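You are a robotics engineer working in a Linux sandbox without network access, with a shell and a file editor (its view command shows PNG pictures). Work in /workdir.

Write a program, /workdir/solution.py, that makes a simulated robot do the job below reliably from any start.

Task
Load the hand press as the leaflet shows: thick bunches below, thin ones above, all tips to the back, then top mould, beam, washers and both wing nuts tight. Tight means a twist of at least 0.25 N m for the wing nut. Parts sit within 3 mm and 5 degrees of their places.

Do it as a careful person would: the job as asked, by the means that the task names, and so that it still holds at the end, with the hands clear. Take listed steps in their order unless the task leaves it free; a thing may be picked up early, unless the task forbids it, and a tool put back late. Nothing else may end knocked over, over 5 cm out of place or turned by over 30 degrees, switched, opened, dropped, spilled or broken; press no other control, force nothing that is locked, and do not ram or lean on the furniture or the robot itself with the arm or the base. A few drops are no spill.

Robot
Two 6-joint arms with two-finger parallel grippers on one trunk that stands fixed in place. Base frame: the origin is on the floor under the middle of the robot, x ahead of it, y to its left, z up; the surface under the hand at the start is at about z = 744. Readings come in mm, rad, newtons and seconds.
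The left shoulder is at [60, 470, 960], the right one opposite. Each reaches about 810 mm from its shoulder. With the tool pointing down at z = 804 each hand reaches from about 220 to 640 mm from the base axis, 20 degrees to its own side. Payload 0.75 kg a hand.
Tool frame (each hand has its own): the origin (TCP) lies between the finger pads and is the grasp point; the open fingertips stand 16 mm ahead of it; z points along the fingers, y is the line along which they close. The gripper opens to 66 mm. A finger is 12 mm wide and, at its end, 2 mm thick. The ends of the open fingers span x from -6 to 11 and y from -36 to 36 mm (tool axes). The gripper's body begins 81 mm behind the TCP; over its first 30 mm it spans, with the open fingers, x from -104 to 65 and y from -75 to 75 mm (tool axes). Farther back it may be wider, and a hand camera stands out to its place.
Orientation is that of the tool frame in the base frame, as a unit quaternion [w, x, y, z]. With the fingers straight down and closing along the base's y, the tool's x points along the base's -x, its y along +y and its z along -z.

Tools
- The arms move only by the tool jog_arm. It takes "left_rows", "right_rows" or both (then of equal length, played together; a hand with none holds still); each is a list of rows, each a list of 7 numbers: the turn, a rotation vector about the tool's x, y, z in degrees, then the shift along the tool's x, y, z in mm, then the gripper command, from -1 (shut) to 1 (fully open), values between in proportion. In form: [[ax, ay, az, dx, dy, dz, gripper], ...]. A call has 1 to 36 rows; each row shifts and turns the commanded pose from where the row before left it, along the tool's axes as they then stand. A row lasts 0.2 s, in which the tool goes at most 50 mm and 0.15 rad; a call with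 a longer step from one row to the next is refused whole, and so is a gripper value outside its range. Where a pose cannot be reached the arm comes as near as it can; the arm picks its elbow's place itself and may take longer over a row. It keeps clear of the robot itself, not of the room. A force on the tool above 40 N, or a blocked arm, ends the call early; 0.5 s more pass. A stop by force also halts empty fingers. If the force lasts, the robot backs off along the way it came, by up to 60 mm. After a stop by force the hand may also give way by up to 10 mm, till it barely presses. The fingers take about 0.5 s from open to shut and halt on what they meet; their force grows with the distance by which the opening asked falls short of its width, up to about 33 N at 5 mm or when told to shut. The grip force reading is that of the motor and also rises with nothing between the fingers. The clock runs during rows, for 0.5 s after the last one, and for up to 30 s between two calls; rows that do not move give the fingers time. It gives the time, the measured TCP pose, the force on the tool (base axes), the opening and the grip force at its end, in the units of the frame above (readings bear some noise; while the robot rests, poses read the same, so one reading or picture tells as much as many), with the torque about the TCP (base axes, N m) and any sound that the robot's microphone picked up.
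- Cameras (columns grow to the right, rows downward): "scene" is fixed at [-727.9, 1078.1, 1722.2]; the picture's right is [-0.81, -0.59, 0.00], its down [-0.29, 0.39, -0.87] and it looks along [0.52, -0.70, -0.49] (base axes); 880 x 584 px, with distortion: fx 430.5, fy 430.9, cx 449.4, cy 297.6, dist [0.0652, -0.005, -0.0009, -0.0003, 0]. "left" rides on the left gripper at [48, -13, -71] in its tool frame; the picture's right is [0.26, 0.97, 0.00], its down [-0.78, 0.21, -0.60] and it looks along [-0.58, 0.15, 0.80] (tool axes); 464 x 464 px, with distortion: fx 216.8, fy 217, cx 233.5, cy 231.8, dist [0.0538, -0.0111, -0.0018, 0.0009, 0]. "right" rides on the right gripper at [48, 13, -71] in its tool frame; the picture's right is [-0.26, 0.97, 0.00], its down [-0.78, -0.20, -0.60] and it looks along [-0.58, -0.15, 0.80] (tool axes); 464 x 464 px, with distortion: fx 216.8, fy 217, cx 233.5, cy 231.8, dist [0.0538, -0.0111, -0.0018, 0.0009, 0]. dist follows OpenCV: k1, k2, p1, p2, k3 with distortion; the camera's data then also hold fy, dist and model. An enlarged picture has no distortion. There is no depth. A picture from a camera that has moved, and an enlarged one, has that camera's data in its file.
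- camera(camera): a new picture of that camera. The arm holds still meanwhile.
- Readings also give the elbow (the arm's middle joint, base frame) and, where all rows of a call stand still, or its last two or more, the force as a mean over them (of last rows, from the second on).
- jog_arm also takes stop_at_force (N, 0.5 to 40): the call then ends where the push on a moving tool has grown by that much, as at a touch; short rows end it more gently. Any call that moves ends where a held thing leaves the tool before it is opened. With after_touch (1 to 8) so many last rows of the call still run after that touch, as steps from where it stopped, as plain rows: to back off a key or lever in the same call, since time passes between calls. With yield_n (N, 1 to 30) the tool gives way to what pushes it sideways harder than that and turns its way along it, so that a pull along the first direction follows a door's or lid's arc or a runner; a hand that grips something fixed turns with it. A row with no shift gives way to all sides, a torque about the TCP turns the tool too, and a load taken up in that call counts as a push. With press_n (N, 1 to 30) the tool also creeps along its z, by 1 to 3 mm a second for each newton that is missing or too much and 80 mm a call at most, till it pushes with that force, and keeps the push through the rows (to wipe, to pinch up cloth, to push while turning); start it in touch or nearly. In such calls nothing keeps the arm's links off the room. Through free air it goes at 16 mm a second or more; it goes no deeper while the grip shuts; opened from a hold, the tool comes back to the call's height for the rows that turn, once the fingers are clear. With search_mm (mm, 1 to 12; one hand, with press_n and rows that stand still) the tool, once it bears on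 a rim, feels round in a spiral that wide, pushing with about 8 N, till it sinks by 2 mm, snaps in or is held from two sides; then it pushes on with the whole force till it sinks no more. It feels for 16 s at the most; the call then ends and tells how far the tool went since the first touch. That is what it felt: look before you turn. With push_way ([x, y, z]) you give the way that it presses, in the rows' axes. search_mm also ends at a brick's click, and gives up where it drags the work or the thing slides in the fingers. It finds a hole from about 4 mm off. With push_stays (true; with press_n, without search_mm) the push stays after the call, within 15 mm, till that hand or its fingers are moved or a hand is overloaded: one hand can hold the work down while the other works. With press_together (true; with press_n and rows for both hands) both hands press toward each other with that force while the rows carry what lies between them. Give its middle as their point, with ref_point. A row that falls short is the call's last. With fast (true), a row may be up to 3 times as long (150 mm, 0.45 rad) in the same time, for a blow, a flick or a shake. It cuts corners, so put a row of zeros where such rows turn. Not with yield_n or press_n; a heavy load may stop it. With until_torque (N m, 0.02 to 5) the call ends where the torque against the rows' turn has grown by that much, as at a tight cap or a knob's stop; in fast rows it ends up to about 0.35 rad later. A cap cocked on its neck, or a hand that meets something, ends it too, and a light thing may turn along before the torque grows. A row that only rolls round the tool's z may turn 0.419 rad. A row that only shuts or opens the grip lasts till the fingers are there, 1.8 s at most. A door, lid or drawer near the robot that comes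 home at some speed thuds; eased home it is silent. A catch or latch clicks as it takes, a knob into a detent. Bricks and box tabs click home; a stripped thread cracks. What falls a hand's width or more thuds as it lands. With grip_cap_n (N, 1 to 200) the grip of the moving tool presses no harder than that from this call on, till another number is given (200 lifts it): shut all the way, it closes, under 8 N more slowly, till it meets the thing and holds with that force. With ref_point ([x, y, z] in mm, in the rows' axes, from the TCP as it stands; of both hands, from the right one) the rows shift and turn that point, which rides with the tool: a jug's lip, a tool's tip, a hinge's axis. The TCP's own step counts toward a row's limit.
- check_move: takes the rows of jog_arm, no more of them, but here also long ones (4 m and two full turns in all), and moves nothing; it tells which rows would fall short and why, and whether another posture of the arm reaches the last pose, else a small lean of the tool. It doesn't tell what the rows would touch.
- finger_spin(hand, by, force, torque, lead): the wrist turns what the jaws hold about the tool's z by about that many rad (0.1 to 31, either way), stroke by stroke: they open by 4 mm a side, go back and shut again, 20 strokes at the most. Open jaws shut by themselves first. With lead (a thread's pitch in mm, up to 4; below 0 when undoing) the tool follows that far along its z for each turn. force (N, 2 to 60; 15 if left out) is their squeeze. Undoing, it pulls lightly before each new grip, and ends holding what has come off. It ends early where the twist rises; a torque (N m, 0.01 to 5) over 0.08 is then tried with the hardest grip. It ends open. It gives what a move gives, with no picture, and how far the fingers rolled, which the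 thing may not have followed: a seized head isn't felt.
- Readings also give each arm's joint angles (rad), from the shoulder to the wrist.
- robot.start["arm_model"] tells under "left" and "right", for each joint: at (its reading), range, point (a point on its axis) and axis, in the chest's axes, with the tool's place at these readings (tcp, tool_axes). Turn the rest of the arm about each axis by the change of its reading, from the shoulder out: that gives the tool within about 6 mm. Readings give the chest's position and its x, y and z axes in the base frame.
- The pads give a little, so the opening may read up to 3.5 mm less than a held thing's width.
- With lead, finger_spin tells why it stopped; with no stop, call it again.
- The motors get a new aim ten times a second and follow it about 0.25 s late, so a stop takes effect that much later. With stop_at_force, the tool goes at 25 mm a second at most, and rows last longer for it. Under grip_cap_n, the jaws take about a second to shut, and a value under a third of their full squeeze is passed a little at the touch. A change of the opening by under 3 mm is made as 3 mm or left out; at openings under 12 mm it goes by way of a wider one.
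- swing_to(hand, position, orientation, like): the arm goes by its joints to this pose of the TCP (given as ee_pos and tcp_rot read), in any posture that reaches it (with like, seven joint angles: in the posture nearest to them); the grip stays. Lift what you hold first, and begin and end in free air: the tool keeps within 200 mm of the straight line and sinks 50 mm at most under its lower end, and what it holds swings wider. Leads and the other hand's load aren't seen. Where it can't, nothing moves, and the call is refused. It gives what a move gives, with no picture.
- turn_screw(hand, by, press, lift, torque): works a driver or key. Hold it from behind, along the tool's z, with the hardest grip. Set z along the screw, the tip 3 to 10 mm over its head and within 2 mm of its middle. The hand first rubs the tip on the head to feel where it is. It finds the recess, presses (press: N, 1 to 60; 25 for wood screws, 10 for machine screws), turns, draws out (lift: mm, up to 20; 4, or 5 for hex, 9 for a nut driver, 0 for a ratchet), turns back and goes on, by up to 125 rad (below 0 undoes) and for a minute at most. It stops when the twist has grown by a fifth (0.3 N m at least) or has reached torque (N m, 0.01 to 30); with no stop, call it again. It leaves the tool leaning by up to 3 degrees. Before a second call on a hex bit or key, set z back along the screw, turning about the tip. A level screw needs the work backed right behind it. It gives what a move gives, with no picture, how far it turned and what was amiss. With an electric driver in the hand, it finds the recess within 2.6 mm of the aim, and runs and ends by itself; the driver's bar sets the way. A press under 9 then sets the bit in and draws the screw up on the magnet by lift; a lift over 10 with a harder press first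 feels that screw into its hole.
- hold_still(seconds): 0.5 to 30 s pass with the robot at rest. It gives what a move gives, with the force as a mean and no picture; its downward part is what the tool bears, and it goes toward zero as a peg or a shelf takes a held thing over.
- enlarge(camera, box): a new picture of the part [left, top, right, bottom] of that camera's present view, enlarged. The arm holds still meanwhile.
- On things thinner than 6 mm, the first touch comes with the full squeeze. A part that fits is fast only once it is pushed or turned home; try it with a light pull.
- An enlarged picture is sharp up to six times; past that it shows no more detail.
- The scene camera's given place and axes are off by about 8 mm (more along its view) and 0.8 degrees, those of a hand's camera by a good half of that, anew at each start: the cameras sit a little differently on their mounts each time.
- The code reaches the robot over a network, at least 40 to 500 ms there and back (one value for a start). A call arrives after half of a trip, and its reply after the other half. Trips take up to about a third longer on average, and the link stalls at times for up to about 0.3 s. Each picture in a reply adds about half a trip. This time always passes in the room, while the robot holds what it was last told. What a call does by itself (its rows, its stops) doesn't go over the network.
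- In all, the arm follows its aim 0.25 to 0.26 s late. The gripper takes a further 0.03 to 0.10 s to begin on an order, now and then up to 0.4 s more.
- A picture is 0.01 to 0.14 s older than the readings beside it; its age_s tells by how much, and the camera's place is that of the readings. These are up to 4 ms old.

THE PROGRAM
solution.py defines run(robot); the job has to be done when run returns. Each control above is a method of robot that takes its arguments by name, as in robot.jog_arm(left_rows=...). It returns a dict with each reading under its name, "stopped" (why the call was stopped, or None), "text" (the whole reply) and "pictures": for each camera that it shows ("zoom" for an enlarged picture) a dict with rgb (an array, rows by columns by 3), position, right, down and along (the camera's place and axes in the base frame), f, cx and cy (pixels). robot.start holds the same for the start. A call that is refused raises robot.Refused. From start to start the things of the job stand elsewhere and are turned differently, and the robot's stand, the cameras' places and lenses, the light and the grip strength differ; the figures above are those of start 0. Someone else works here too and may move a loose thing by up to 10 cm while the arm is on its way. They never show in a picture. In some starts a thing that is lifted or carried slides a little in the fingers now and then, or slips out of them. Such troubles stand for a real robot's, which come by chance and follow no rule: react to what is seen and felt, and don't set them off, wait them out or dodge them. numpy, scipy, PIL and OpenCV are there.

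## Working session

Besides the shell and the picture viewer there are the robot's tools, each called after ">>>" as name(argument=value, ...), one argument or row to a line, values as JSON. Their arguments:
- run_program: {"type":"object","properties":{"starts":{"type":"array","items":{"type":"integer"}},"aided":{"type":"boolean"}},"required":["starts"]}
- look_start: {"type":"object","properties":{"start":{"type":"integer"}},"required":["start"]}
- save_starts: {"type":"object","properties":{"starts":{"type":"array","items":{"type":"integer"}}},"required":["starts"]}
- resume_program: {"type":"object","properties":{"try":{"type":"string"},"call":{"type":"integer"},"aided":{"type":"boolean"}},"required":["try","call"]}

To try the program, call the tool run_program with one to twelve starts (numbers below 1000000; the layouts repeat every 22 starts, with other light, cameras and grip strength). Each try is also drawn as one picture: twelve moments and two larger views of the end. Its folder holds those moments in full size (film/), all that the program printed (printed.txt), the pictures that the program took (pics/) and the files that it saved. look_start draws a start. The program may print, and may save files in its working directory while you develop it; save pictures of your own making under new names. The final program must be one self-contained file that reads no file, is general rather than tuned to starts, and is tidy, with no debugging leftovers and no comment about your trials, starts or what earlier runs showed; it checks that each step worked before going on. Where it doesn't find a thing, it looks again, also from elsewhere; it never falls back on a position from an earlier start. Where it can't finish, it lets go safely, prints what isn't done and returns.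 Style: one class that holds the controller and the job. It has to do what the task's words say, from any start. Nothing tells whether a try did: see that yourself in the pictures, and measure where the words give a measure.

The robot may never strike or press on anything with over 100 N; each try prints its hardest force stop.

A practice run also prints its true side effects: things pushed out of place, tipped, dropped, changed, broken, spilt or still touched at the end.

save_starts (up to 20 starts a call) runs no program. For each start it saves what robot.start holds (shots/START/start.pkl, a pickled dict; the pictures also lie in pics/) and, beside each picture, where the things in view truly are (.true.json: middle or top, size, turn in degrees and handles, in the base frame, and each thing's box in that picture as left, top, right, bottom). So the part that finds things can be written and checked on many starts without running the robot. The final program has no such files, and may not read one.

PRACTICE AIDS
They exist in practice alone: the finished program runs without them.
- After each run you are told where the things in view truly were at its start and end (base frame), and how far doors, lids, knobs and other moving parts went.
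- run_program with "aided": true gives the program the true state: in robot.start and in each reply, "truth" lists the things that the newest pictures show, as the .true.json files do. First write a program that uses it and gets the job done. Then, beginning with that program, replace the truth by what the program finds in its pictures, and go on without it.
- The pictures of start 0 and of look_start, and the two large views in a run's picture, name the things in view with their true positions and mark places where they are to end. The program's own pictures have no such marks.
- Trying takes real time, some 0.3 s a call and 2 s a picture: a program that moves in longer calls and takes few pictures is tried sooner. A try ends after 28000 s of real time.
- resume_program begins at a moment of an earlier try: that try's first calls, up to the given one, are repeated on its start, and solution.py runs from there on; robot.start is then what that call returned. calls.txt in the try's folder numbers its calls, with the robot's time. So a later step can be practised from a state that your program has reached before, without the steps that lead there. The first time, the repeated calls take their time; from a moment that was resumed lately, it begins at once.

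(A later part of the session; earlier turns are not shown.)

```bash
cd /workdir/dev; cat parts/00_head* parts/05_util* parts/07_shapes*
```

```text
"""Loads a cigar hand press with two camera-guided arms.

Lengths are in mm and angles in rad. A pose is a 4 x 4 matrix in the base frame.
"""
from itertools import product
from types import SimpleNamespace as Record

import cv2
import numpy as np
from scipy.linalg import block_diag
from scipy.sparse import coo_matrix
from scipy.sparse.csgraph import connected_components
from scipy.spatial import ConvexHull
from scipy.spatial.transform import Rotation

HANDS = ("left", "right")
SIDE = {"left": 1, "right": -1}
OTHER = {"left": "right", "right": "left"}
X, Y, Z = np.eye(3)
DOWN = np.diag([-1.0, 1.0, -1.0])

# The arm: link lengths, and each joint's stiffness, sag per mm of lever, and friction band.
JOINTS = [0, 1, 3, 4, 5, 6]
UPPER_ARM = np.array([59.55, 0.0, 300.0])
FOREARM = 300.0
WRIST = 199.744
STIFFNESS = 1e3 * np.array([43, 265, 227, 78, 37, 10.4])
SAG = 1e-5 * np.array([0, 4.3, 3.1, 9, 2.7, 0])
SLACK = 1e-3 * np.array([1.8, 2.0, 6.8, 1.7, 2.7, 1.7])
OPEN = 66.0
PICTURE = 464

# What is calibrated for each arm, with its likely size: joint offsets (6), the camera's shift
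# and turn on its mount (6), and the shift and tilt of the arm's base (5).
ARM_SPREAD = np.array([0.02, 0.01, 0.01, 0.06, 0.03, 0.05] + [4.0] * 3 + [0.008] * 3
                      + [4.0] * 3 + [0.005] * 2)
VIEW_SPREAD = np.array([0.3] * 3 + [0.001] * 3)

ROUGH = (6, 6, 8, 0.005, 0.005, 0.03)

# The press and its parts, in their own axes: x from rod to rod, y to the back, z up from the foot.
USUAL_TABLE = 740.0
ROD_X = (-131.0, 131.0)
ROD_TOP = 130.0
RIB_X = (-85.0, 0.0, 85.0)
GROOVE_X = 35.0 * (np.arange(6) - 2.5)

# Where the left hand looks round from; the right hand mirrors it. Place, heading, lean and roll.
SURVEY = [(430, 170, 1000, -25, 40, 165), (400, 200, 985, -30, 15, 95), (330, 330, 1000, -20, 0, 20),
          (380, 470, 985, 0, 15, -70), (480, 520, 1000, 0, 36, -165), (620, 450, 975, -10, 55, -150),
          (470, 330, 975, -70, 65, -160), (330, 380, 990, 40, 50, -120), (330, 400, 1000, -20, 30, 135),
          (540, 330, 1000, -10, 50, 160)]

# Detours to try: how far to rise at the start and at the end, and how far to fold the arm between.
ROUTES = [(0, 0, 0), (50, 0, 0), (0, 50, 0), (50, 50, 0), (120, 30, 0), (30, 120, 0), (110, 110, 0),
          (180, 60, 0), (60, 180, 0), (50, 50, 0.3), (180, 180, 0), (120, 120, 0.3), (200, 200, 0.4)]


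def rot_x(a):
    c, s = np.cos(a), np.sin(a)
    return np.array([[1, 0, 0], [0, c, -s], [0, s, c]])


def rot_y(a):
    c, s = np.cos(a), np.sin(a)
    return np.array([[c, 0, s], [0, 1, 0], [-s, 0, c]])


def rot_z(a):
    c, s = np.cos(a), np.sin(a)
    return np.array([[c, -s, 0], [s, c, 0], [0, 0, 1]])


def rot(vector):
    """The rotation matrix of a rotation vector."""
    return cv2.Rodrigues(np.array(vector, float))[0]


def rotvec(matrix):
    return Rotation.from_matrix(matrix[:3, :3]).as_rotvec()


def frame(position=(0, 0, 0), rotation=np.eye(3)):
    pose = np.eye(4)
    pose[:3, :3] = rotation
    pose[:3, 3] = position
    return pose


def inverse(pose):
    return frame(-pose[:3, 3] @ pose[:3, :3], pose[:3, :3].T)


def apply(pose, points):
    return np.asarray(points, float) @ pose[:3, :3].T + pose[:3, 3]


def moved(pose, shift=(0, 0, 0), turn=(0, 0, 0)):
    """The pose shifted, and turned about its own origin, both in base axes."""
    return frame(pose[:3, 3] + shift, rot(turn) @ pose[:3, :3])


def gap(start, goal):
    """The shift and the turn that `moved` needs to get from one pose to another."""
    return np.r_[goal[:3, 3] - start[:3, 3], rotvec(goal[:3, :3] @ start[:3, :3].T)]


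def blend(start, goal, share):
    step = gap(start, goal) * share
    return moved(start, step[:3], step[3:])


def norm(vectors):
    return np.linalg.norm(vectors, axis=-1)


def unit(vectors):
    vectors = np.asarray(vectors, float)
    return vectors / (norm(vectors)[..., None] + 1e-12)


def skew(vectors):
    """The cross-product matrix of each vector."""
    return np.cross(np.eye(3), np.asarray(vectors)[..., None, :])


def lever(arm):
    """Carries a small shift and turn about one point over to a point that lies `arm` from it."""
    return np.block([[np.eye(3), -skew(arm)], [np.zeros((3, 3)), np.eye(3)]])


def wrap(angle, period=2 * np.pi):
    return (angle + period / 2) % period - period / 2


def heading(vector):
    return np.arctan2(vector[1], vector[0])



def totals(index, values, count=None):
    """The sum of the values that share each index."""
    sums = np.zeros((count or index.max() + 1, *values.shape[1:]))
    np.add.at(sums, index, values)
    return sums


def sample(image, pixels, mode=cv2.INTER_LINEAR):
    return cv2.remap(image, np.asarray(pixels, np.float32), None, mode)


def pointing(bearing, lean, roll):
    """The tool pointing down, leaned out towards a bearing, and rolled about itself."""
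    return rot_z(bearing) @ rot_y(-lean) @ DOWN @ rot_z(roll)


# A thing's edges are samples, each a row of: point, tangent, the wall that hangs from the edge,
# and a radius (for the outline of a round body, whose point lies on its axis).

def polygon(corners, height, wall, spacing=10.0):
    """The edges of a level face. Counter-clockwise for a solid, clockwise for a hollow."""
    corners, rows = np.array(corners, float), []
    for a, b in zip(corners, np.roll(corners, -1, 0)):
        count = max(1, int(norm(b - a) / spacing))
        rows += [[*(a + (b - a) * (k + 1) / (count + 1)), height, *unit(b - a), 0, 0, 0, -wall, 0]
                 for k in range(count)]
    return np.array(rows)


def rectangle(x, half_x, half_y, height, wall):
    return polygon([[x - half_x, -half_y], [x + half_x, -half_y], [x + half_x, half_y],
                    [x - half_x, half_y]], height, wall)


def circle(x, radius, height, wall, count=12):
    """The rim of a level disc or, with a negative radius, of a hole."""
    return np.array([[x + abs(radius) * np.cos(a), radius * np.sin(a), height, -np.sin(a),
                      np.sign(radius) * np.cos(a), 0, 0, 0, -wall, 0]
                     for a in np.arange(count) * 2 * np.pi / count])


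def flanks(x, heights, radii):
    """Both outlines of an upright round body."""
    radii = np.broadcast_to(radii, len(heights))
    return np.array([[x, 0, z, 0, 0, side, 0, 0, 0, r] for z, r in zip(heights, radii)
                     for side in (1, -1)])


def eared_board(ear, height):
    half = np.array([[-111, -75], [111, -75], [111, -20], [ear, -20], [ear, 20], [111, 20]])
    return polygon([*half, *-half], height, height)


def holes(height):
    return np.vstack([circle(x, -5.5, height, height) for x in ROD_X])


def grooves(half, height):
    return np.vstack([polygon([[x - half, -66], [x - half, 43], [x - 0.86 * half, 52], [x - 3, 66],
                               [x + 3, 66], [x + 0.86 * half, 52], [x + half, 43], [x + half, -66]],
                              height, 12) for x in GROOVE_X])


def wings():
    """The outlines of both faces of a wing nut's wings."""
    upright = rot_x(np.pi / 2)
    right, left = np.array(WING), np.array(WING[::-1]) * [-1, 1]
    face = np.vstack([polygon(corners, 1.9, 3.8, 2.5) for corners in (right, left)])
    face = face[np.abs(face[:, 0]) > 11]
    return np.vstack([face @ block_diag(*[turn.T] * 3, 1) for turn in (upright, rot_z(np.pi) @ upright)])


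def solid(corners):
    """A convex solid: its corners and the planes of its faces."""
    corners = np.array(corners, float)
    planes = np.unique(ConvexHull(corners).equations.round(5), axis=0)
    return Record(corners=corners, planes=planes)


def placed(solids, pose):
    back = inverse(pose)
    return [Record(corners=apply(pose, s.corners), planes=s.planes @ back) for s in solids]


def distance(body, points):
    """How far points lie outside a solid; a little less than that near its edges."""
    return (points @ body.planes[:, :3].T + body.planes[:, 3]).max(-1)


def block(low, high):
    return solid(list(product(*zip(low, high))))


def box(x, half_x, half_y, top):
    return block((x - half_x, -half_y, 0), (x + half_x, half_y, top))


def lathe(x, profile, count=12):
    """An upright round solid, from its heights and radii."""
    return solid([[x + r * np.cos(a), r * np.sin(a), z] for z, r in profile
                  for a in np.arange(count) * 2 * np.pi / count])


def skin(solids, spacing):
    """Points that cover the faces of some solids."""
    points = []
    for body in solids:
        points.append(body.corners)
        for triangle in body.corners[ConvexHull(body.corners).simplices]:
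            count = int(2 * norm(np.ptp(triangle, axis=0)) / spacing) + 1
            shares = [(i, j, count - i - j) for i in range(count + 1) for j in range(count + 1 - i)]
            points.append(np.array(shares) @ triangle / count)
    points = np.vstack(points)
    return points[np.unique(points // spacing, axis=0, return_index=True)[1]]


def shape(edges, solids, spacing=9.0, **more):
    return Record(edges=np.vstack(edges), solids=solids, skin=skin(solids, spacing), **more)


def bunch(radius):
    """A bunch, upright about its middle, with its tip at the top."""
    heights = np.r_[-60:40:5, 43:63:3]
    profile = [(-65, radius), (43, radius), (52, 0.86 * radius), (59, 0.6 * radius), (65, 0.25 * radius)]
    return shape([flanks(0, heights, np.interp(heights, *zip(*profile))), circle(0, -radius, -65, -100, 24),
                  circle(0, 0.25 * radius, 65, 10, 8)], [lathe(0, profile)], 5, radius=radius)


MAT, PALE, ORANGE = (75, 72, 72), (230, 218, 180), (220, 175, 125)
BROWN, RED, GREEN, WHITE = (130, 88, 68), (175, 60, 58), (58, 90, 72), (215, 212, 208)
WING = [(9, 2), (16, 4.2), (25, 14.5), (24.8, 20), (21.5, 24), (15.5, 23.3), (8, 12)]
SHAPES = {
    "press": shape(
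        [rectangle(0, 111, 75, 36, 24), grooves(10.75, 36),
         *(flanks(x, np.arange(40, 126, 5), 5) for x in ROD_X)],
        [box(0, 162, 85, 12), box(0, 111, 75, 36), *(lathe(x, [(0, 5), (ROD_TOP, 5)]) for x in ROD_X)],
        colours=[GREEN, PALE]),
    "middle mould": shape([eared_board(172, 26), holes(26), grooves(8.7, 26)],
                          [box(0, 111, 75, 26), box(0, 172, 20, 26)], colours=[ORANGE] * 2),
    "top mould": shape(
        [eared_board(150, 18), holes(18), *(rectangle(x, 12.7, 67.5, 34, 16) for x in RIB_X)],
        [box(0, 111, 75, 18), box(0, 150, 20, 18), *(box(x, 12.7, 67.5, 34) for x in RIB_X)],
        colours=[PALE] * 2 + [BROWN] * 3),
    "beam": shape([rectangle(0, 150, 19, 20, 20), holes(20)], [box(0, 150, 19, 20)], colours=[RED]),
    "washer": shape([circle(0, 15, 2, 2, 32), circle(0, -5.3, 2, 2, 16)],
                    [lathe(0, [(0, 15), (2, 15)], 16)], 4),
    "wing nut": shape(
        [wings(), circle(0, 8.5, 12, 12, 20), circle(0, -5, 12, 12, 16), circle(0, -10.5, 0, -12, 20),
         circle(0, 5, 0, -12, 16), flanks(0, [2, 4, 6, 8, 10], [10.2, 9.8, 9.5, 9.2, 8.8])],
        [lathe(0, [(0, 10.5), (12, 8.5)], 16),
         *(solid([[side * x, y, z] for x, z in WING for y in (-2, 2)]) for side in (1, -1))], 4),
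    "thick bunch": bunch(10.0),
    "thin bunch": bunch(8.0),
}

# The gripper in the tool's frame: the finger on the +y side when shut, and the body behind it.
FINGER = solid([[x, y, z] for z, xs, ys in [(16, (-1, 10), (0, 2.5)), (-55, (-22, 24), (7, 28)),
                                            (-75, (-26, 24), (9, 34))] for x in xs for y in ys])
PALM = [block((-22, -75, -112), (22, 75, -81)), block((-104, -22, -135), (-22, 22, -88)),
        block((22, -28, -110), (65, 28, -66)), block((-35, -38, -235), (35, 38, -112))]
FINGER_SKIN = np.vstack([skin([FINGER], 9), *(p for p in skin([FINGER], 3) if p[2] > 2)])
PALM_SKIN = np.vstack([skin(PALM[:3], 14), skin(PALM[3:], 30)])

FOREARM_SOLID = block((-40, -40, -40), (40, 40, FOREARM))

PLATFORM = block((-200, -612, 745), (172, 612, 848))
```

```bash
cd /workdir/dev; cat parts/10_arm* parts/20_view*
```

```text
class Trouble(Exception):
    """A step did not work."""


class Thing:
    """Something on the table. `screens` are the solids that may hide it from a camera."""

    def __init__(self, kind, pose):
        self.kind, self.shape, self.pose, self.screens = kind, SHAPES[kind], pose, []


class PressLoader:
    """The controller for both arms and the job of loading the press."""

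    def __init__(self, robot):
        self.robot = robot
        self.reading = dict(robot.start)
        self.arms = {}
        for hand in HANDS:
            model = robot.start["arm_model"][hand]
            shoulder = np.round(np.add(model["point"][1], robot.start["chest position"]))
            arm = Record(shoulder=shoulder, limits=np.array(model["range"])[JOINTS],
                         error=np.zeros(len(ARM_SPREAD)), load=0.0,
                         grip=OPEN, held=None)
            self.arms[hand] = arm
            arm.q = self.read_joints(hand)
            tool = self.chain(hand, arm.q)[0]
            arm.command = frame(tool[:3, 3] + 9 * Z, DOWN)
            camera = self.stated_pose(robot.start["pictures"][hand])
            arm.mount = inverse(tool) @ camera
            arm.lens = self.optics(robot.start["pictures"][hand])
        self.table = USUAL_TABLE
        self.things = []

    # ------------------------------------------------------------------ kinematics

    def chain(self, hand, q):
        """The tool's pose as the motors see it, and a point and the axis of each joint."""
        sign, shoulder = -SIDE[hand], self.arms[hand].shoulder
        waist = rot_z(sign * q[0])
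        elbow = shoulder + waist @ rot_y(q[1]) @ UPPER_ARM
        forearm = waist @ rot_y(q[1] + q[2]) @ rot_z(sign * q[3])
        wrist = elbow + FOREARM * forearm[:, 2]
        tool = forearm @ rot_y(q[4]) @ rot_z(sign * q[5])
        points = np.array([shoulder, shoulder, elbow, wrist, wrist, wrist])
        axes = np.array([sign * Z, waist[:, 1], waist[:, 1], sign * forearm[:, 2], forearm[:, 1],
                         sign * tool[:, 2]])
        return frame(wrist + WRIST * tool[:, 2], tool), points, axes

    def base_error(self, hand, error):
        shoulder, tilt = self.arms[hand].shoulder, rot([error[15], error[16], 0])
        return frame(shoulder + error[12:15] - tilt @ shoulder, tilt)

    def tool_at(self, hand, q, error=None):
        """Where the tool truly is at these joint readings."""
        error = self.arms[hand].error if error is None else error
        return self.base_error(hand, error) @ self.chain(hand, q + error[:6])[0]

    def tool(self, hand):
        return self.tool_at(hand, self.arms[hand].q)

    def mount(self, hand, error=None):
        """The hand camera's true pose in the tool's frame."""
        error = self.arms[hand].error if error is None else error
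        return moved(self.arms[hand].mount, error[6:9], error[9:12])

    def solve(self, hand, pose):
        """The joint readings that truly put the tool at a pose, or None if it is out of reach."""
        arm, sign = self.arms[hand], -SIDE[hand]
        pose = inverse(self.base_error(hand, arm.error)) @ pose
        wrist = pose[:3, 3] - WRIST * pose[:3, 2] - arm.shoulder
        upper, crank = np.hypot(UPPER_ARM[0], UPPER_ARM[2]), np.arctan2(UPPER_ARM[0], UPPER_ARM[2])
        cosine = (wrist @ wrist - upper ** 2 - FOREARM ** 2) / (2 * upper * FOREARM)
        if abs(cosine) > 0.997:
            return None
        bend, waist = np.arccos(cosine), heading(wrist)
        lean = (np.arctan2(np.hypot(wrist[0], wrist[1]), wrist[2])
                - np.arctan2(FOREARM * np.sin(bend), upper + FOREARM * cosine))
        m = (rot_z(waist) @ rot_y(lean + bend)).T @ pose[:3, :3]
        q = np.array([sign * waist, lean - crank, bend + crank, sign * np.arctan2(m[1, 2], m[0, 2]),
                      np.arccos(min(1.0, m[2, 2])), sign * np.arctan2(m[2, 1], -m[2, 0])]) - arm.error[:6]
        within = np.all(q > arm.limits[:, 0] + 0.08) and np.all(q < arm.limits[:, 1] - 0.08)
        return q if within and q[4] > 0.15 else None

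    def read_joints(self, hand):
        """The joint angles, sharpened by the finer readings of the tool's and the elbow's places."""
        q = np.array(self.reading[hand + "_joint angles"])[JOINTS]
        pose, points, axes = self.chain(hand, q)
        turn = Rotation.from_quat(np.roll(self.reading[hand + "_tcp_rot"], -1)).as_matrix()
        elbow = np.cross(axes, points[2] - points).T * [1, 1, 0, 0, 0, 0]
        slopes = np.vstack([np.cross(axes, pose[:3, 3] - points).T, axes.T, elbow, np.eye(6)])
        misses = np.r_[gap(pose, frame(self.reading[hand + "_ee_pos"], turn)),
                       self.reading[hand + "_elbow"] - points[2], np.zeros(6)]
        noise = np.repeat([0.05, 0.0007, 0.05, 0.0006, 0.0006], 3)
        return q + np.linalg.lstsq(slopes / noise[:, None], misses / noise, rcond=None)[0]

    # ------------------------------------------------------------------ motion

    def call(self, name, **arguments):
        reply = getattr(self.robot, name)(**arguments)
        if "left_ee_pos" in reply:
            self.reading = reply
            for hand in HANDS:
                self.arms[hand].q = self.read_joints(hand)
        return reply

    def opening(self, hand):
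        return self.reading[hand + "_opening"]

    def rows(self, hand, aims):
        """The jog rows that take a hand's commanded pose through these joint angles."""
        arm, rows = self.arms[hand], []
        for aim in aims:
            step = inverse(arm.command) @ self.chain(hand, aim)[0]
            turn, shift = np.degrees(rotvec(step)).round(1), step[:3, 3].round(1)
            arm.command = arm.command @ frame(shift, rot(np.radians(turn)))
            rows.append(np.r_[turn, shift, 2 * arm.grip / OPEN - 1].tolist())
        return rows

    def drive(self, aims, **options):
        """Plays joint aims, a row each, on one or both hands."""
        for first in range(0, max(map(len, aims.values())), 36):
            rows = {hand + "_rows": self.rows(hand, aims[hand][first:first + 36]) for hand in aims}
            reply = self.call("jog_arm", **rows, **options)
            if reply["stopped"] or "out of reach" in reply["text"]:
                for hand in aims:
                    arm = self.arms[hand]
                    arm.command = self.chain(hand, self.aim(hand, arm.q, 0))[0]
                raise Trouble(reply["stopped"] or "the arm fell short")

    def aim(self, hand, q, way):
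        """The aim that brings the joints to q against the arm's weight, its load and its friction."""
        arm = self.arms[hand]
        tool, points, axes = self.chain(hand, q)
        sag = (SAG * np.cross(axes, apply(tool, -100 * Z) - points)[:, 2]
               + arm.load / STIFFNESS * np.cross(axes, tool[:3, 3] - points)[:, 2])
        return q + sag + way * (SLACK + np.abs(sag) * [0, 0.52, 0, 0, 0, 0])

    def follow(self, paths, free=True, rest=0, **options):
        """Follows joint paths. In free air, what is missed at the end corrects later aims."""
        aims, ways = {}, {}
        for hand, path in paths.items():
            ways[hand] = self.friction_ways(self.arms[hand].q, path)
            aims[hand] = [self.aim(hand, q, way) for q, way in zip(path, ways[hand])]
            aims[hand] += aims[hand][-1:] * rest
        self.drive(aims, **options)
        for hand, path in paths.items():
            if free:
                arm, aim = self.arms[hand], aims[hand][-1]
                miss = 0.6 * np.abs(ways[hand][-1]) * np.clip(path[-1] - arm.q, -0.03, 0.03)
                arm.command = arm.command @ inverse(self.chain(hand, aim)[0]) @ self.chain(hand, aim - miss)[0]

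    @staticmethod
    def friction_ways(start, path, width=0.0015):
        """For each step and joint, the side (-1 to 1) from which the joint is being dragged."""
        way, ways = np.zeros(6), []
        for step in np.diff([start, *path], axis=0):
            way = np.clip(way + step / width, -1, 1)
            ways.append(way)
        return np.array(ways)

    def joint_line(self, hand, start, goal, count=None):
        """A straight path in joint space, in steps that fit into jog rows."""
        return list(np.linspace(start, goal, (count or self.row_count(hand, start, goal)) + 1)[1:])

    def row_count(self, hand, start, goal):
        poses = [self.chain(hand, q)[0] for q in np.linspace(start, goal, 7)]
        steps = np.array([gap(a, b) for a, b in zip(poses, poses[1:])])
        return int(6 * max(norm(steps[:, :3]).max() / 26, norm(steps[:, 3:]).max() / 0.1)) + 1


    def straight(self, hand, start, goal, step=25.0):
        """A straight path of the tool from joint angles to a pose, or None if it leaves the reach."""
        begin, path = self.tool_at(hand, start), [start]
        way = gap(begin, goal)
        count = int(max(norm(way[:3]) / step, norm(way[3:]) / 0.08)) + 1
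        for share in np.arange(1, count + 1) / count:
            q = self.solve(hand, blend(begin, goal, share))
                return None
            path.append(q)
        return path[1:]

    def glide(self, hand, goal, step=25.0, **options):
        path = self.straight(hand, self.arms[hand].q, goal, step)
        if path is None:
            raise Trouble("a pose is out of reach")
        self.follow({hand: path}, **options)

    def settle(self, hand, goal, across=1.0, height=1.5, tries=6):
        """Brings the tool to a pose and corrects it till it is that near."""
        for _ in range(tries):
            miss = gap(self.tool(hand), goal)
            if norm(miss[:2]) < across and abs(miss[2]) < height and norm(miss[3:]) < 0.02:
                return
            self.glide(hand, goal, 12, rest=1)

    def set_grip(self, hand, opening, rows=3, **options):
        self.arms[hand].grip = opening
        still = [0.0] * 6 + [2 * opening / OPEN - 1]
        self.call("jog_arm", **{hand + "_rows": [still] * rows}, **options)

    # ------------------------------------------------------------------ pictures

    @staticmethod
    def stated_pose(picture):
        axes = np.column_stack([picture["right"], picture["down"], picture["along"]])
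        return frame(picture["position"], Rotation.from_matrix(axes).as_matrix())

    @staticmethod
    def optics(picture):
        return Record(focal=np.array([picture["f"], picture.get("fy", picture["f"])]),
                      centre=np.array([picture["cx"], picture["cy"]]) - 0.5,
                      dist=np.array(picture.get("dist", np.zeros(5)), float))

    def make_view(self, hand, picture):
        """A picture together with the joint readings and the true camera pose that go with it."""
        arm = self.arms[hand]
        pose, points, axes = self.chain(hand, arm.q)
        slopes = np.vstack([np.cross(axes, pose[:3, 3] - points).T, 200 * axes.T])
        drift = gap(pose, self.stated_pose(picture) @ inverse(arm.mount)) * np.repeat([1, 200], 3)
        q = arm.q + np.linalg.solve(slopes.T @ slopes + 900 * np.eye(6), slopes.T @ drift)
        view = Record(hand=hand, q=q, rgb=np.ascontiguousarray(picture["rgb"], np.uint8),
                      opening=self.opening(hand), pose=self.tool_at(hand, q) @ self.mount(hand),
                      blockers=self.arm_solids(OTHER[hand]), **vars(self.optics(picture)))
        return self.prepare(view)

    def prepare(self, view):
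        view.blur = max(1.0, np.sqrt(view.focal[0] / 400))
        view.light = cv2.GaussianBlur((view.rgb / np.float32(255)) ** 2, (0, 0), 0.8 * view.blur)
        view.free, view.play = self.past_fingers(view), np.zeros(6)
        return view

    def look(self, hand):
        return self.make_view(hand, self.call("camera", camera=hand)["pictures"][hand])


    def lens(self, hand):
        """A hand's camera as it stands now, without a picture."""
        return Record(**vars(self.arms[hand].lens), pose=self.tool(hand) @ self.mount(hand))

    def zoom(self, hand, points):
        """An enlarged picture that just holds these points."""
        pixels = self.project(self.lens(hand), points)
        low, high = pixels.min(0), pixels.max(0)
        size = max((high - low).max(), PICTURE / 6)
        if size > 0.8 * PICTURE:
            return self.look(hand)
        corner = np.clip((low + high - size) / 2, 0, PICTURE - size)
        reply = self.call("enlarge", camera=hand, box=[int(v) for v in (*corner, *(corner + size))])
        return self.make_view(hand, reply["pictures"]["zoom"])

    @staticmethod
    def project(view, points):
        """The pixels at which points show. Those behind the camera land far outside."""
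        local = (np.asarray(points, float) - view.pose[:3, 3]) @ view.pose[:3, :3]
        flat = local[..., :2] / np.maximum(local[..., 2:], 0.05 * norm(local)[..., None] + 1e-6)
        return PressLoader.distort(view, flat) * view.focal + view.centre

    @staticmethod
    def distort(view, flat):
        k1, k2, p1, p2, _ = view.dist
        x, y = np.moveaxis(np.clip(flat, -1.5, 1.5), -1, 0)
        r2 = np.minimum(x * x + y * y, 2.5)
        return flat * (1 + k1 * r2 + k2 * r2 * r2)[..., None] + np.stack(
            [2 * p1 * x * y + p2 * (r2 + 2 * x * x), 2 * p2 * x * y + p1 * (r2 + 2 * y * y)], -1)

    def undistort(self, view, pixels):
        flat = seen = (np.asarray(pixels, float) - view.centre) / view.focal
        for _ in range(6):
            flat = flat + seen - self.distort(view, flat)
        return flat

    def rays(self, view, pixels):
        flat = self.undistort(view, pixels)
        return unit(flat @ view.pose[:3, :2].T + view.pose[:3, 2])

    def on_level(self, view, pixels, height):
        """Where the rays through these pixels meet a level plane."""
        rays, eye = self.rays(view, pixels), view.pose[:3, 3]
        return eye + rays * (height - eye[2]) / np.minimum(rays[..., 2:], -0.05)

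    def outline(self, view, points):
        """The outline of a convex solid in a view."""
        return cv2.convexHull(np.round(self.project(view, points)).astype(np.int32))

    def past_fingers(self, view):
        """The mask of the pixels that the hand's own fingers leave free."""
        free = np.ones(view.rgb.shape[:2], np.uint8)
        for finger in self.hand_solids(view.pose @ inverse(self.mount(view.hand)), view.opening)[:2]:
            cv2.fillConvexPoly(free, self.outline(view, finger.corners), 0)
        return cv2.erode(free, np.ones((9, 9), np.uint8), iterations=round(view.blur ** 2),
                         borderValue=0)
```

```bash
cd /workdir/dev; cat parts/30_calib* parts/40_fit*
```

```text
    # ------------------------------------------------------------------ calibration

    def camera_slopes(self, view):
        """How a view's camera shifts and turns with each calibrated value of its arm."""
        tool, points, axes = self.chain(view.hand, view.q + self.arms[view.hand].error[:6])
        eye, slopes = view.pose[:3, 3], np.zeros((6, len(ARM_SPREAD)))
        slopes[:, :6] = np.vstack([np.cross(axes, eye - points).T, axes.T])
        slopes[:, 6:12] = block_diag(tool[:3, :3], tool[:3, :3])
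        slopes[:5, 12:] = np.eye(5)
        slopes[:3, 15:] = np.cross([X, Y], eye - points[0]).T
        return slopes

    def features(self, view):
        free = cv2.erode(view.free, np.ones((15, 15), np.uint8))
        finder = cv2.SIFT_create(1500, 3, 0.012, 10, 1.6, cv2.CV_32F, True)
        spots, looks = finder.detectAndCompute(cv2.cvtColor(view.rgb, cv2.COLOR_RGB2GRAY), free)
        pixels = np.array([spot.pt for spot in spots]).reshape(-1, 2)
        looks = np.zeros((0, 128), np.float32) if looks is None else looks
        return Record(flat=self.undistort(view, pixels), rays=self.rays(view, pixels),
                      looks=np.sqrt(looks / looks.sum(1)[:, None]), eye=view.pose[:3, 3],
                      size=np.array([spot.size for spot in spots]))

    @staticmethod
    def match(a, b):
        """The indices of the features that two views have in common."""
        none = np.zeros((2, 0), int)
        if min(len(a.looks), len(b.looks)) < 15:
            return none
        likeness = a.looks @ b.looks.T
        own, mate = np.arange(len(likeness)), likeness.argmax(1)
        best, mutual = likeness[own, mate], likeness.argmax(0)[mate] == own
        likeness[own, mate] = 0
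        skewed = np.abs(np.cross(a.rays, b.rays[mate]) @ unit(a.eye - b.eye))
        own = own[mutual & (1 - best < 0.62 * (1 - likeness.max(1))) & (skewed < 0.14)]
        if len(own) < 14:
            return none
        agree = cv2.findEssentialMat(a.flat[own], b.flat[mate[own]], np.eye(3), cv2.RANSAC,
                                     0.99, 0.005)[1]
        if agree is None or agree.sum() < 12:
            return none
        own = own[agree.ravel() > 0]
        return np.array([own, mate[own]])

    def sightings(self, views):
        """Features seen from three or more places, and first guesses of where they are."""
        found = [self.features(view) for view in views]
        first = np.cumsum([0] + [len(f.flat) for f in found])
        pairs = np.hstack([self.match(a, b) + [[first[i]], [first[j]]]
                           for i, a in enumerate(found) for j, b in enumerate(found[:i])])
        links = coo_matrix((np.ones(pairs.shape[1]), pairs), shape=(first[-1], first[-1]))
        track = connected_components(links, directed=False)[1]
        kept = np.bincount(track)[track] >= 3
        flat, rays, size = (np.concatenate([getattr(f, name) for f in found])[kept]
                            for name in ("flat", "rays", "size"))
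        seen = Record(view=np.repeat(np.arange(len(views)), np.diff(first))[kept], flat=flat,
                      point=np.unique(track[kept], return_inverse=True)[1],
                      weight=1 / (1 + (size / 6) ** 2))
        eyes = np.array([f.eye for f in found])[seen.view]
        guess = eyes + rays * np.clip(-300 / np.minimum(rays[:, 2:], -0.01), 100, 900)
        across = np.eye(3) - rays[:, :, None] * rays[:, None]
        seen.places = np.linalg.solve(
            totals(seen.point, across + 0.02 * np.eye(3)),
            totals(seen.point, across @ eyes[..., None] + 0.02 * guess[..., None]))[..., 0]
        return seen

    @staticmethod
    def feature_terms(seen, views, scale):
        """The normal equations that the sightings give for the poses of all cameras."""
        poses, focal = np.array([view.pose for view in views])[seen.view], views[0].focal[0]
        turned, offsets = poses[:, :3, :3].swapaxes(1, 2), seen.places[seen.point] - poses[:, :3, 3]
        local = (turned @ offsets[..., None])[..., 0]
        depth = np.maximum(local[:, 2:], 30)
        flat = local[:, :2] / depth
        seen.miss = focal * (seen.flat - flat)
        weight = 10 * seen.weight * (local[:, 2] > 30) / (1 + (norm(seen.miss) / scale) ** 2) ** 2
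        by_point = focal / depth[..., None] * (turned[:, :2] - flat[..., None] * turned[:, 2:])
        terms = np.concatenate([by_point, -by_point, by_point @ skew(offsets), seen.miss[..., None]], 2)
        terms = weight[:, None, None] * terms.swapaxes(1, 2) @ terms
        of_point, of_view = totals(seen.point, terms), totals(seen.view, terms, len(views))
        mixed = np.zeros((len(views), len(of_point), 6, 3))
        np.add.at(mixed, (seen.view, seen.point), terms[:, 3:9, :3])
        ease = np.linalg.inv(of_point[:, :3, :3] + 1e-4 * np.eye(3))
        seen.drag, mixed = (m.swapaxes(1, 2).reshape(6 * len(views), -1) for m in (mixed @ ease, mixed))
        seen.places += (ease @ of_point[:, :3, 9:])[..., 0]
        return (block_diag(*of_view[:, 3:9, 3:9]) - seen.drag @ mixed.T,
                of_view[:, 3:9, 9].ravel() - seen.drag @ of_point[:, :3, 9].ravel())

    def calibrate(self, views, seen, scales, things=()):
        """Adjusts both arms' errors till all views agree and the given things lie on one level."""
        size, count = len(ARM_SPREAD), 6 * len(views)
        spread = np.r_[ARM_SPREAD, ARM_SPREAD, np.tile(VIEW_SPREAD, len(views)),
                       np.full(3 * len(things) + 1, 100)]
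        for scale in scales:
            state = np.concatenate([*(self.arms[hand].error for hand in HANDS),
                                    *(view.play for view in views), np.zeros(3 * len(things) + 1)])
            cameras = np.eye(count, len(state), 2 * size)
            cameras[:, :2 * size] = np.vstack([
                np.kron(np.eye(2)[HANDS.index(view.hand)], self.camera_slopes(view)) for view in views])
            stiff, pull = self.feature_terms(seen, views, scale)
            stiff = cameras.T @ stiff @ cameras + np.diag(spread ** -2)
            pull = cameras.T @ pull - state / spread ** 2
            slides = np.zeros((len(things), 6, len(state)))
            for k, (thing, slide) in enumerate(zip(things, slides)):
                slide[[2, 0, 1, 5], [-1, -3 * k - 2, -3 * k - 3, -3 * k - 4]] = 1
                for view, camera in zip(views, np.split(cameras, len(views))):
                    terms = self.edge_terms(view, thing, thing.pose, 1)
                    link = slide - lever(thing.pose[:3, 3] - view.pose[:3, 3]) @ camera
                    stiff, pull = stiff + link.T @ terms.stiff @ link, pull + link.T @ terms.pull
            step = np.linalg.solve(stiff, pull)
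            seen.places -= (cameras @ step @ seen.drag).reshape(-1, 3)
            state += step
            self.table += step[-1]
            self.arms["left"].error, self.arms["right"].error = state[:size], state[size:2 * size]
            for thing, slide in zip(things, slides):
                thing.pose = moved(thing.pose, *np.split(slide @ step, 2))
            for view, view.play in zip(views, state[2 * size:][:count].reshape(-1, 6)):
                view.pose = moved(self.tool_at(view.hand, view.q) @ self.mount(view.hand),
                                  *np.split(view.play, 2))
        self.cov = np.linalg.inv(stiff)  #DBG

    # ------------------------------------------------------------------ fitting edges

    @staticmethod
    def hidden(points, eye, solids):
        """Which points are hidden from the eye by one of the solids."""
        hidden = np.zeros(len(points), bool)
        for body in solids:
            near = points @ body.planes[:, :3].T + body.planes[:, 3] + 0.4
            far = body.planes[:, :3] @ eye + body.planes[:, 3] + 0.4
            doubtful = ~np.any((near > 0) & (far > 0), 1)
            if doubtful.any():
                near = near[doubtful]
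                share = near / (near - far + 1e-9)
                hidden[doubtful] |= np.where(near > 0, share, 0).max(1) < np.where(far > 0, share, 1).min(1)
        return hidden

    def shown_edges(self, view, thing, pose):
        """The edge samples that a view can show: their places, pixels and outward normals."""
        edges = thing.shape.edges
        points = apply(pose, edges[:, :3])
        along, walls = edges[:, 3:6] @ pose[:3, :3].T, edges[:, 6:9] @ pose[:3, :3].T
        to_eye = view.pose[:3, 3] - points
        points = points + edges[:, 9:] * unit(np.cross(along, to_eye))
        pixels = self.project(view, points)
        normals = unit(self.project(view, points + 0.1 * along) - pixels)[:, ::-1] * [-1, 1]
        face = np.sum(to_eye * walls, 1) <= 0
        wall = np.sum(to_eye * np.cross(walls, along), 1) > 0
        width = np.abs(np.sum((self.project(view, points + walls) - pixels) * normals, 1))
        shown = (face | wall) & ~(face & wall & (width < 3.5 * view.blur))
        shown &= sample(view.free, pixels[None], cv2.INTER_NEAREST)[0] > 0
        shown[shown] = ~self.hidden(points[shown], view.pose[:3, 3], view.blockers
                                    + placed(thing.shape.solids, pose) + thing.screens)
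        return points[shown], pixels[shown], normals[shown]

    def probe(self, view, thing, pose, reach):
        """The picture's contrast across each shown edge, and how the edge moves with the pose."""
        points, pixels, normals = self.shown_edges(view, thing, pose)
        if len(points) < 6:
            return None
        scale = view.focal[0] / np.median((points - view.pose[:3, 3]) @ view.pose[:3, 2])
        span = max(2 * view.blur, reach * scale)
        steps = np.arange(-span - 2 * view.blur, span + 2.1 * view.blur, 0.5 * view.blur)
        line = pixels[:, None] + steps[:, None] * normals[:, None]
        aside = 2 * view.blur * normals[:, None, ::-1] * [-1, 1]
        profile = sum(sample(view.light, line + k * aside, cv2.INTER_CUBIC) for k in (-1, 0, 1)) / 3
        profile *= 128 / np.sqrt(np.abs(profile).mean(1, keepdims=True) + 0.01)
        rise = norm(profile[:, 3:] - profile[:, :-3]) * sample(view.free, line[:, 1:-2])
        shifts = self.project(view, points[:, None] + 0.1 * np.eye(3)) - pixels[:, None]
        slopes = 10 * np.sum(shifts * normals[:, None], 2)
        return Record(rise=rise, steps=(steps[3:] + steps[:-3]) / 2, span=span, scale=scale,
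                      slopes=np.hstack([slopes, np.cross(points - pose[:3, 3], slopes)]))

    @staticmethod
    def nearest_edges(probe):
        """How far from each sample the picture has an edge, and whether it has one."""
        rise, steps, inner = probe.rise, probe.steps, probe.rise[:, 1:-1]
        peaks = (inner >= rise[:, :-2]) & (inner >= rise[:, 2:]) & (inner > 9)
        best = 1 + np.argmax(peaks * np.sqrt(inner) * np.exp(-(steps[1:-1] / probe.span) ** 2 / 2), 1)
        before, top, after = (rise[np.arange(len(best)), best + k] for k in (-1, 0, 1))
        fine = (steps[1] - steps[0]) / 2 * (before - after) / np.minimum(before - 2 * top + after, -1e-3)
        return np.where(peaks.any(1), steps[best] + fine, 0), peaks.any(1)

    def search(self, thing, pose, views, spread, reach=20):
        """The pose near a rough one at which most of a thing's edges meet contrast."""
        probes = [probe for view in views if (probe := self.probe(view, thing, pose, reach))]
        if not probes:
            return pose
        steps, dice = np.linspace(-reach, reach, 81), np.random.default_rng(0)
        rise = np.array([np.interp(steps * p.scale, p.steps, row) for p in probes for row in p.rise])
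        chosen = dice.permutation(len(rise))[:900]
        slopes = np.vstack([p.slopes / p.scale for p in probes])[chosen] * 40 / reach
        merit = 1 / (1 + (25 / (rise[chosen] + 1e-3)) ** 2)
        best = np.zeros((1, 6))
        for share in (1, 0.5, 0.25, 0.12, 0.06):
            tries = dice.normal(best[dice.integers(len(best), size=1500)], share * np.array(spread))
            soft = cv2.GaussianBlur(merit, (0, 1), 3 * share) - 0.5 * cv2.GaussianBlur(merit, (0, 1), 10)
            columns = np.clip(tries @ slopes.T + 40.5, 0, 80).astype(int)
            best = tries[np.argsort(-soft[np.arange(len(soft)), columns].sum(1))[:25]]
        return moved(pose, best[0, :3], best[0, 3:])

    def edge_terms(self, view, thing, pose, reach):
        """The normal equations that one view gives for a thing's pose, and how many edges it met."""
        probe = self.probe(view, thing, pose, reach)
        if not probe:
            return Record(stiff=np.zeros((6, 6)), pull=np.zeros(6), met=0, shown=0)
        miss, found = self.nearest_edges(probe)
        weight = found / (1 + (2.5 * miss / probe.span) ** 2) / (0.5 + 0.2 * probe.scale) ** 2
        return Record(stiff=probe.slopes.T * weight @ probe.slopes, pull=probe.slopes.T * weight @ miss,
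                      met=np.sum(found & (np.abs(miss) < probe.span / 2)), shown=len(miss))

    def fit(self, thing, pose, views, spread, reaches=(3, 2, 1, 1)):
        """Moves a pose till a thing's edges lie on those in the views.

        `spread` says how far the pose may be off. The result holds the pose, the share of the
        shown edges that were met, their number, and the covariance of the pose.
        """
        spread = np.r_[spread, np.tile(VIEW_SPREAD, len(views))]
        state = np.zeros(len(spread))
        for reach in reaches:
            stiff, pull, met, shown = np.diag(spread ** -2.0), -state / spread ** 2, 0, 0
            for k, view in enumerate(views):
                link = np.eye(6, len(state))
                link[:, 6 * k + 6:6 * k + 12] = lever(pose[:3, 3] - view.pose[:3, 3])
                terms = self.edge_terms(view, thing, moved(pose, *np.split(link @ state, 2)), reach)
                stiff, pull = stiff + link.T @ terms.stiff @ link, pull + link.T @ terms.pull
                met, shown = met + terms.met, shown + terms.shown
            state += np.linalg.solve(stiff, pull)
        return Record(pose=moved(pose, state[:3], state[3:6]), share=met / max(shown, 1), met=met,
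                      doubt=np.linalg.inv(stiff)[:6, :6])

    # ------------------------------------------------------------------ finding things

    def top_view(self, views, height, step, xs=(120, 900), ys=(-760, 800)):
        """The places of a level grid, and its colours in the views that are nearest to it."""
        places = np.stack(np.broadcast_arrays(np.arange(*xs, step), np.arange(*ys, step)[:, None],
                                              height), -1)
        colours, weights = 1e-6 * np.array(MAT), 1e-6
        for view in views:
            pixels = self.project(view, places)
            weight = (sample(view.free, pixels, cv2.INTER_NEAREST)
                      * (300 / norm(places - view.pose[:3, 3])) ** 10)[..., None]
            colours, weights = colours + weight * sample(view.rgb, pixels), weights + weight
        return places, (colours / weights).astype(np.float32)

    @staticmethod
    def likely_poses(shape, places, colours, foot, count=3):
        """The poses at which a flat thing's colours best match a top view."""
        step = places[0, 1, 0] - places[0, 0, 0]
        reach = int(norm(shape.solids[0].corners[:, :2]).max() / step) + 13
        grid = np.stack(np.meshgrid(*[step * np.arange(-reach, reach + 1)] * 2), -1)
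        grey = colours.mean(2, keepdims=True)
        padded = cv2.copyMakeBorder(colours - 0.6 * grey, *[reach] * 4, cv2.BORDER_REPLICATE)
        padded += np.random.default_rng(0).normal(0, 4, padded.shape).astype(np.float32)
        found = []
        for yaw in np.radians(np.arange(-180, 0, 4)):
            local = grid @ rot_z(yaw)[:2, :2]
            model, mask = np.zeros((*grid.shape[:2], 3), np.float32), np.zeros(grid.shape[:2], bool)
            model[:] = MAT
            for body, colour in zip(shape.solids, shape.colours):
                low, high = body.corners.min(0)[:2], body.corners.max(0)[:2]
                outside = np.maximum(low - local, local - high).max(2)
                model += np.clip(0.5 - outside / step, 0, 1)[..., None] * (colour - model)
                mask |= outside < 16
            model -= 0.6 * model.mean(2, keepdims=True)
            scores = cv2.matchTemplate(padded, model, cv2.TM_CCOEFF_NORMED, mask=mask.astype(np.uint8))
            _, score, _, (column, row) = cv2.minMaxLoc(scores)
            found.append((score, frame([*places[row, column, :2], foot], rot_z(yaw))))
        return [pose for _, pose in sorted(found, key=lambda f: -f[0])[:count]]
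```

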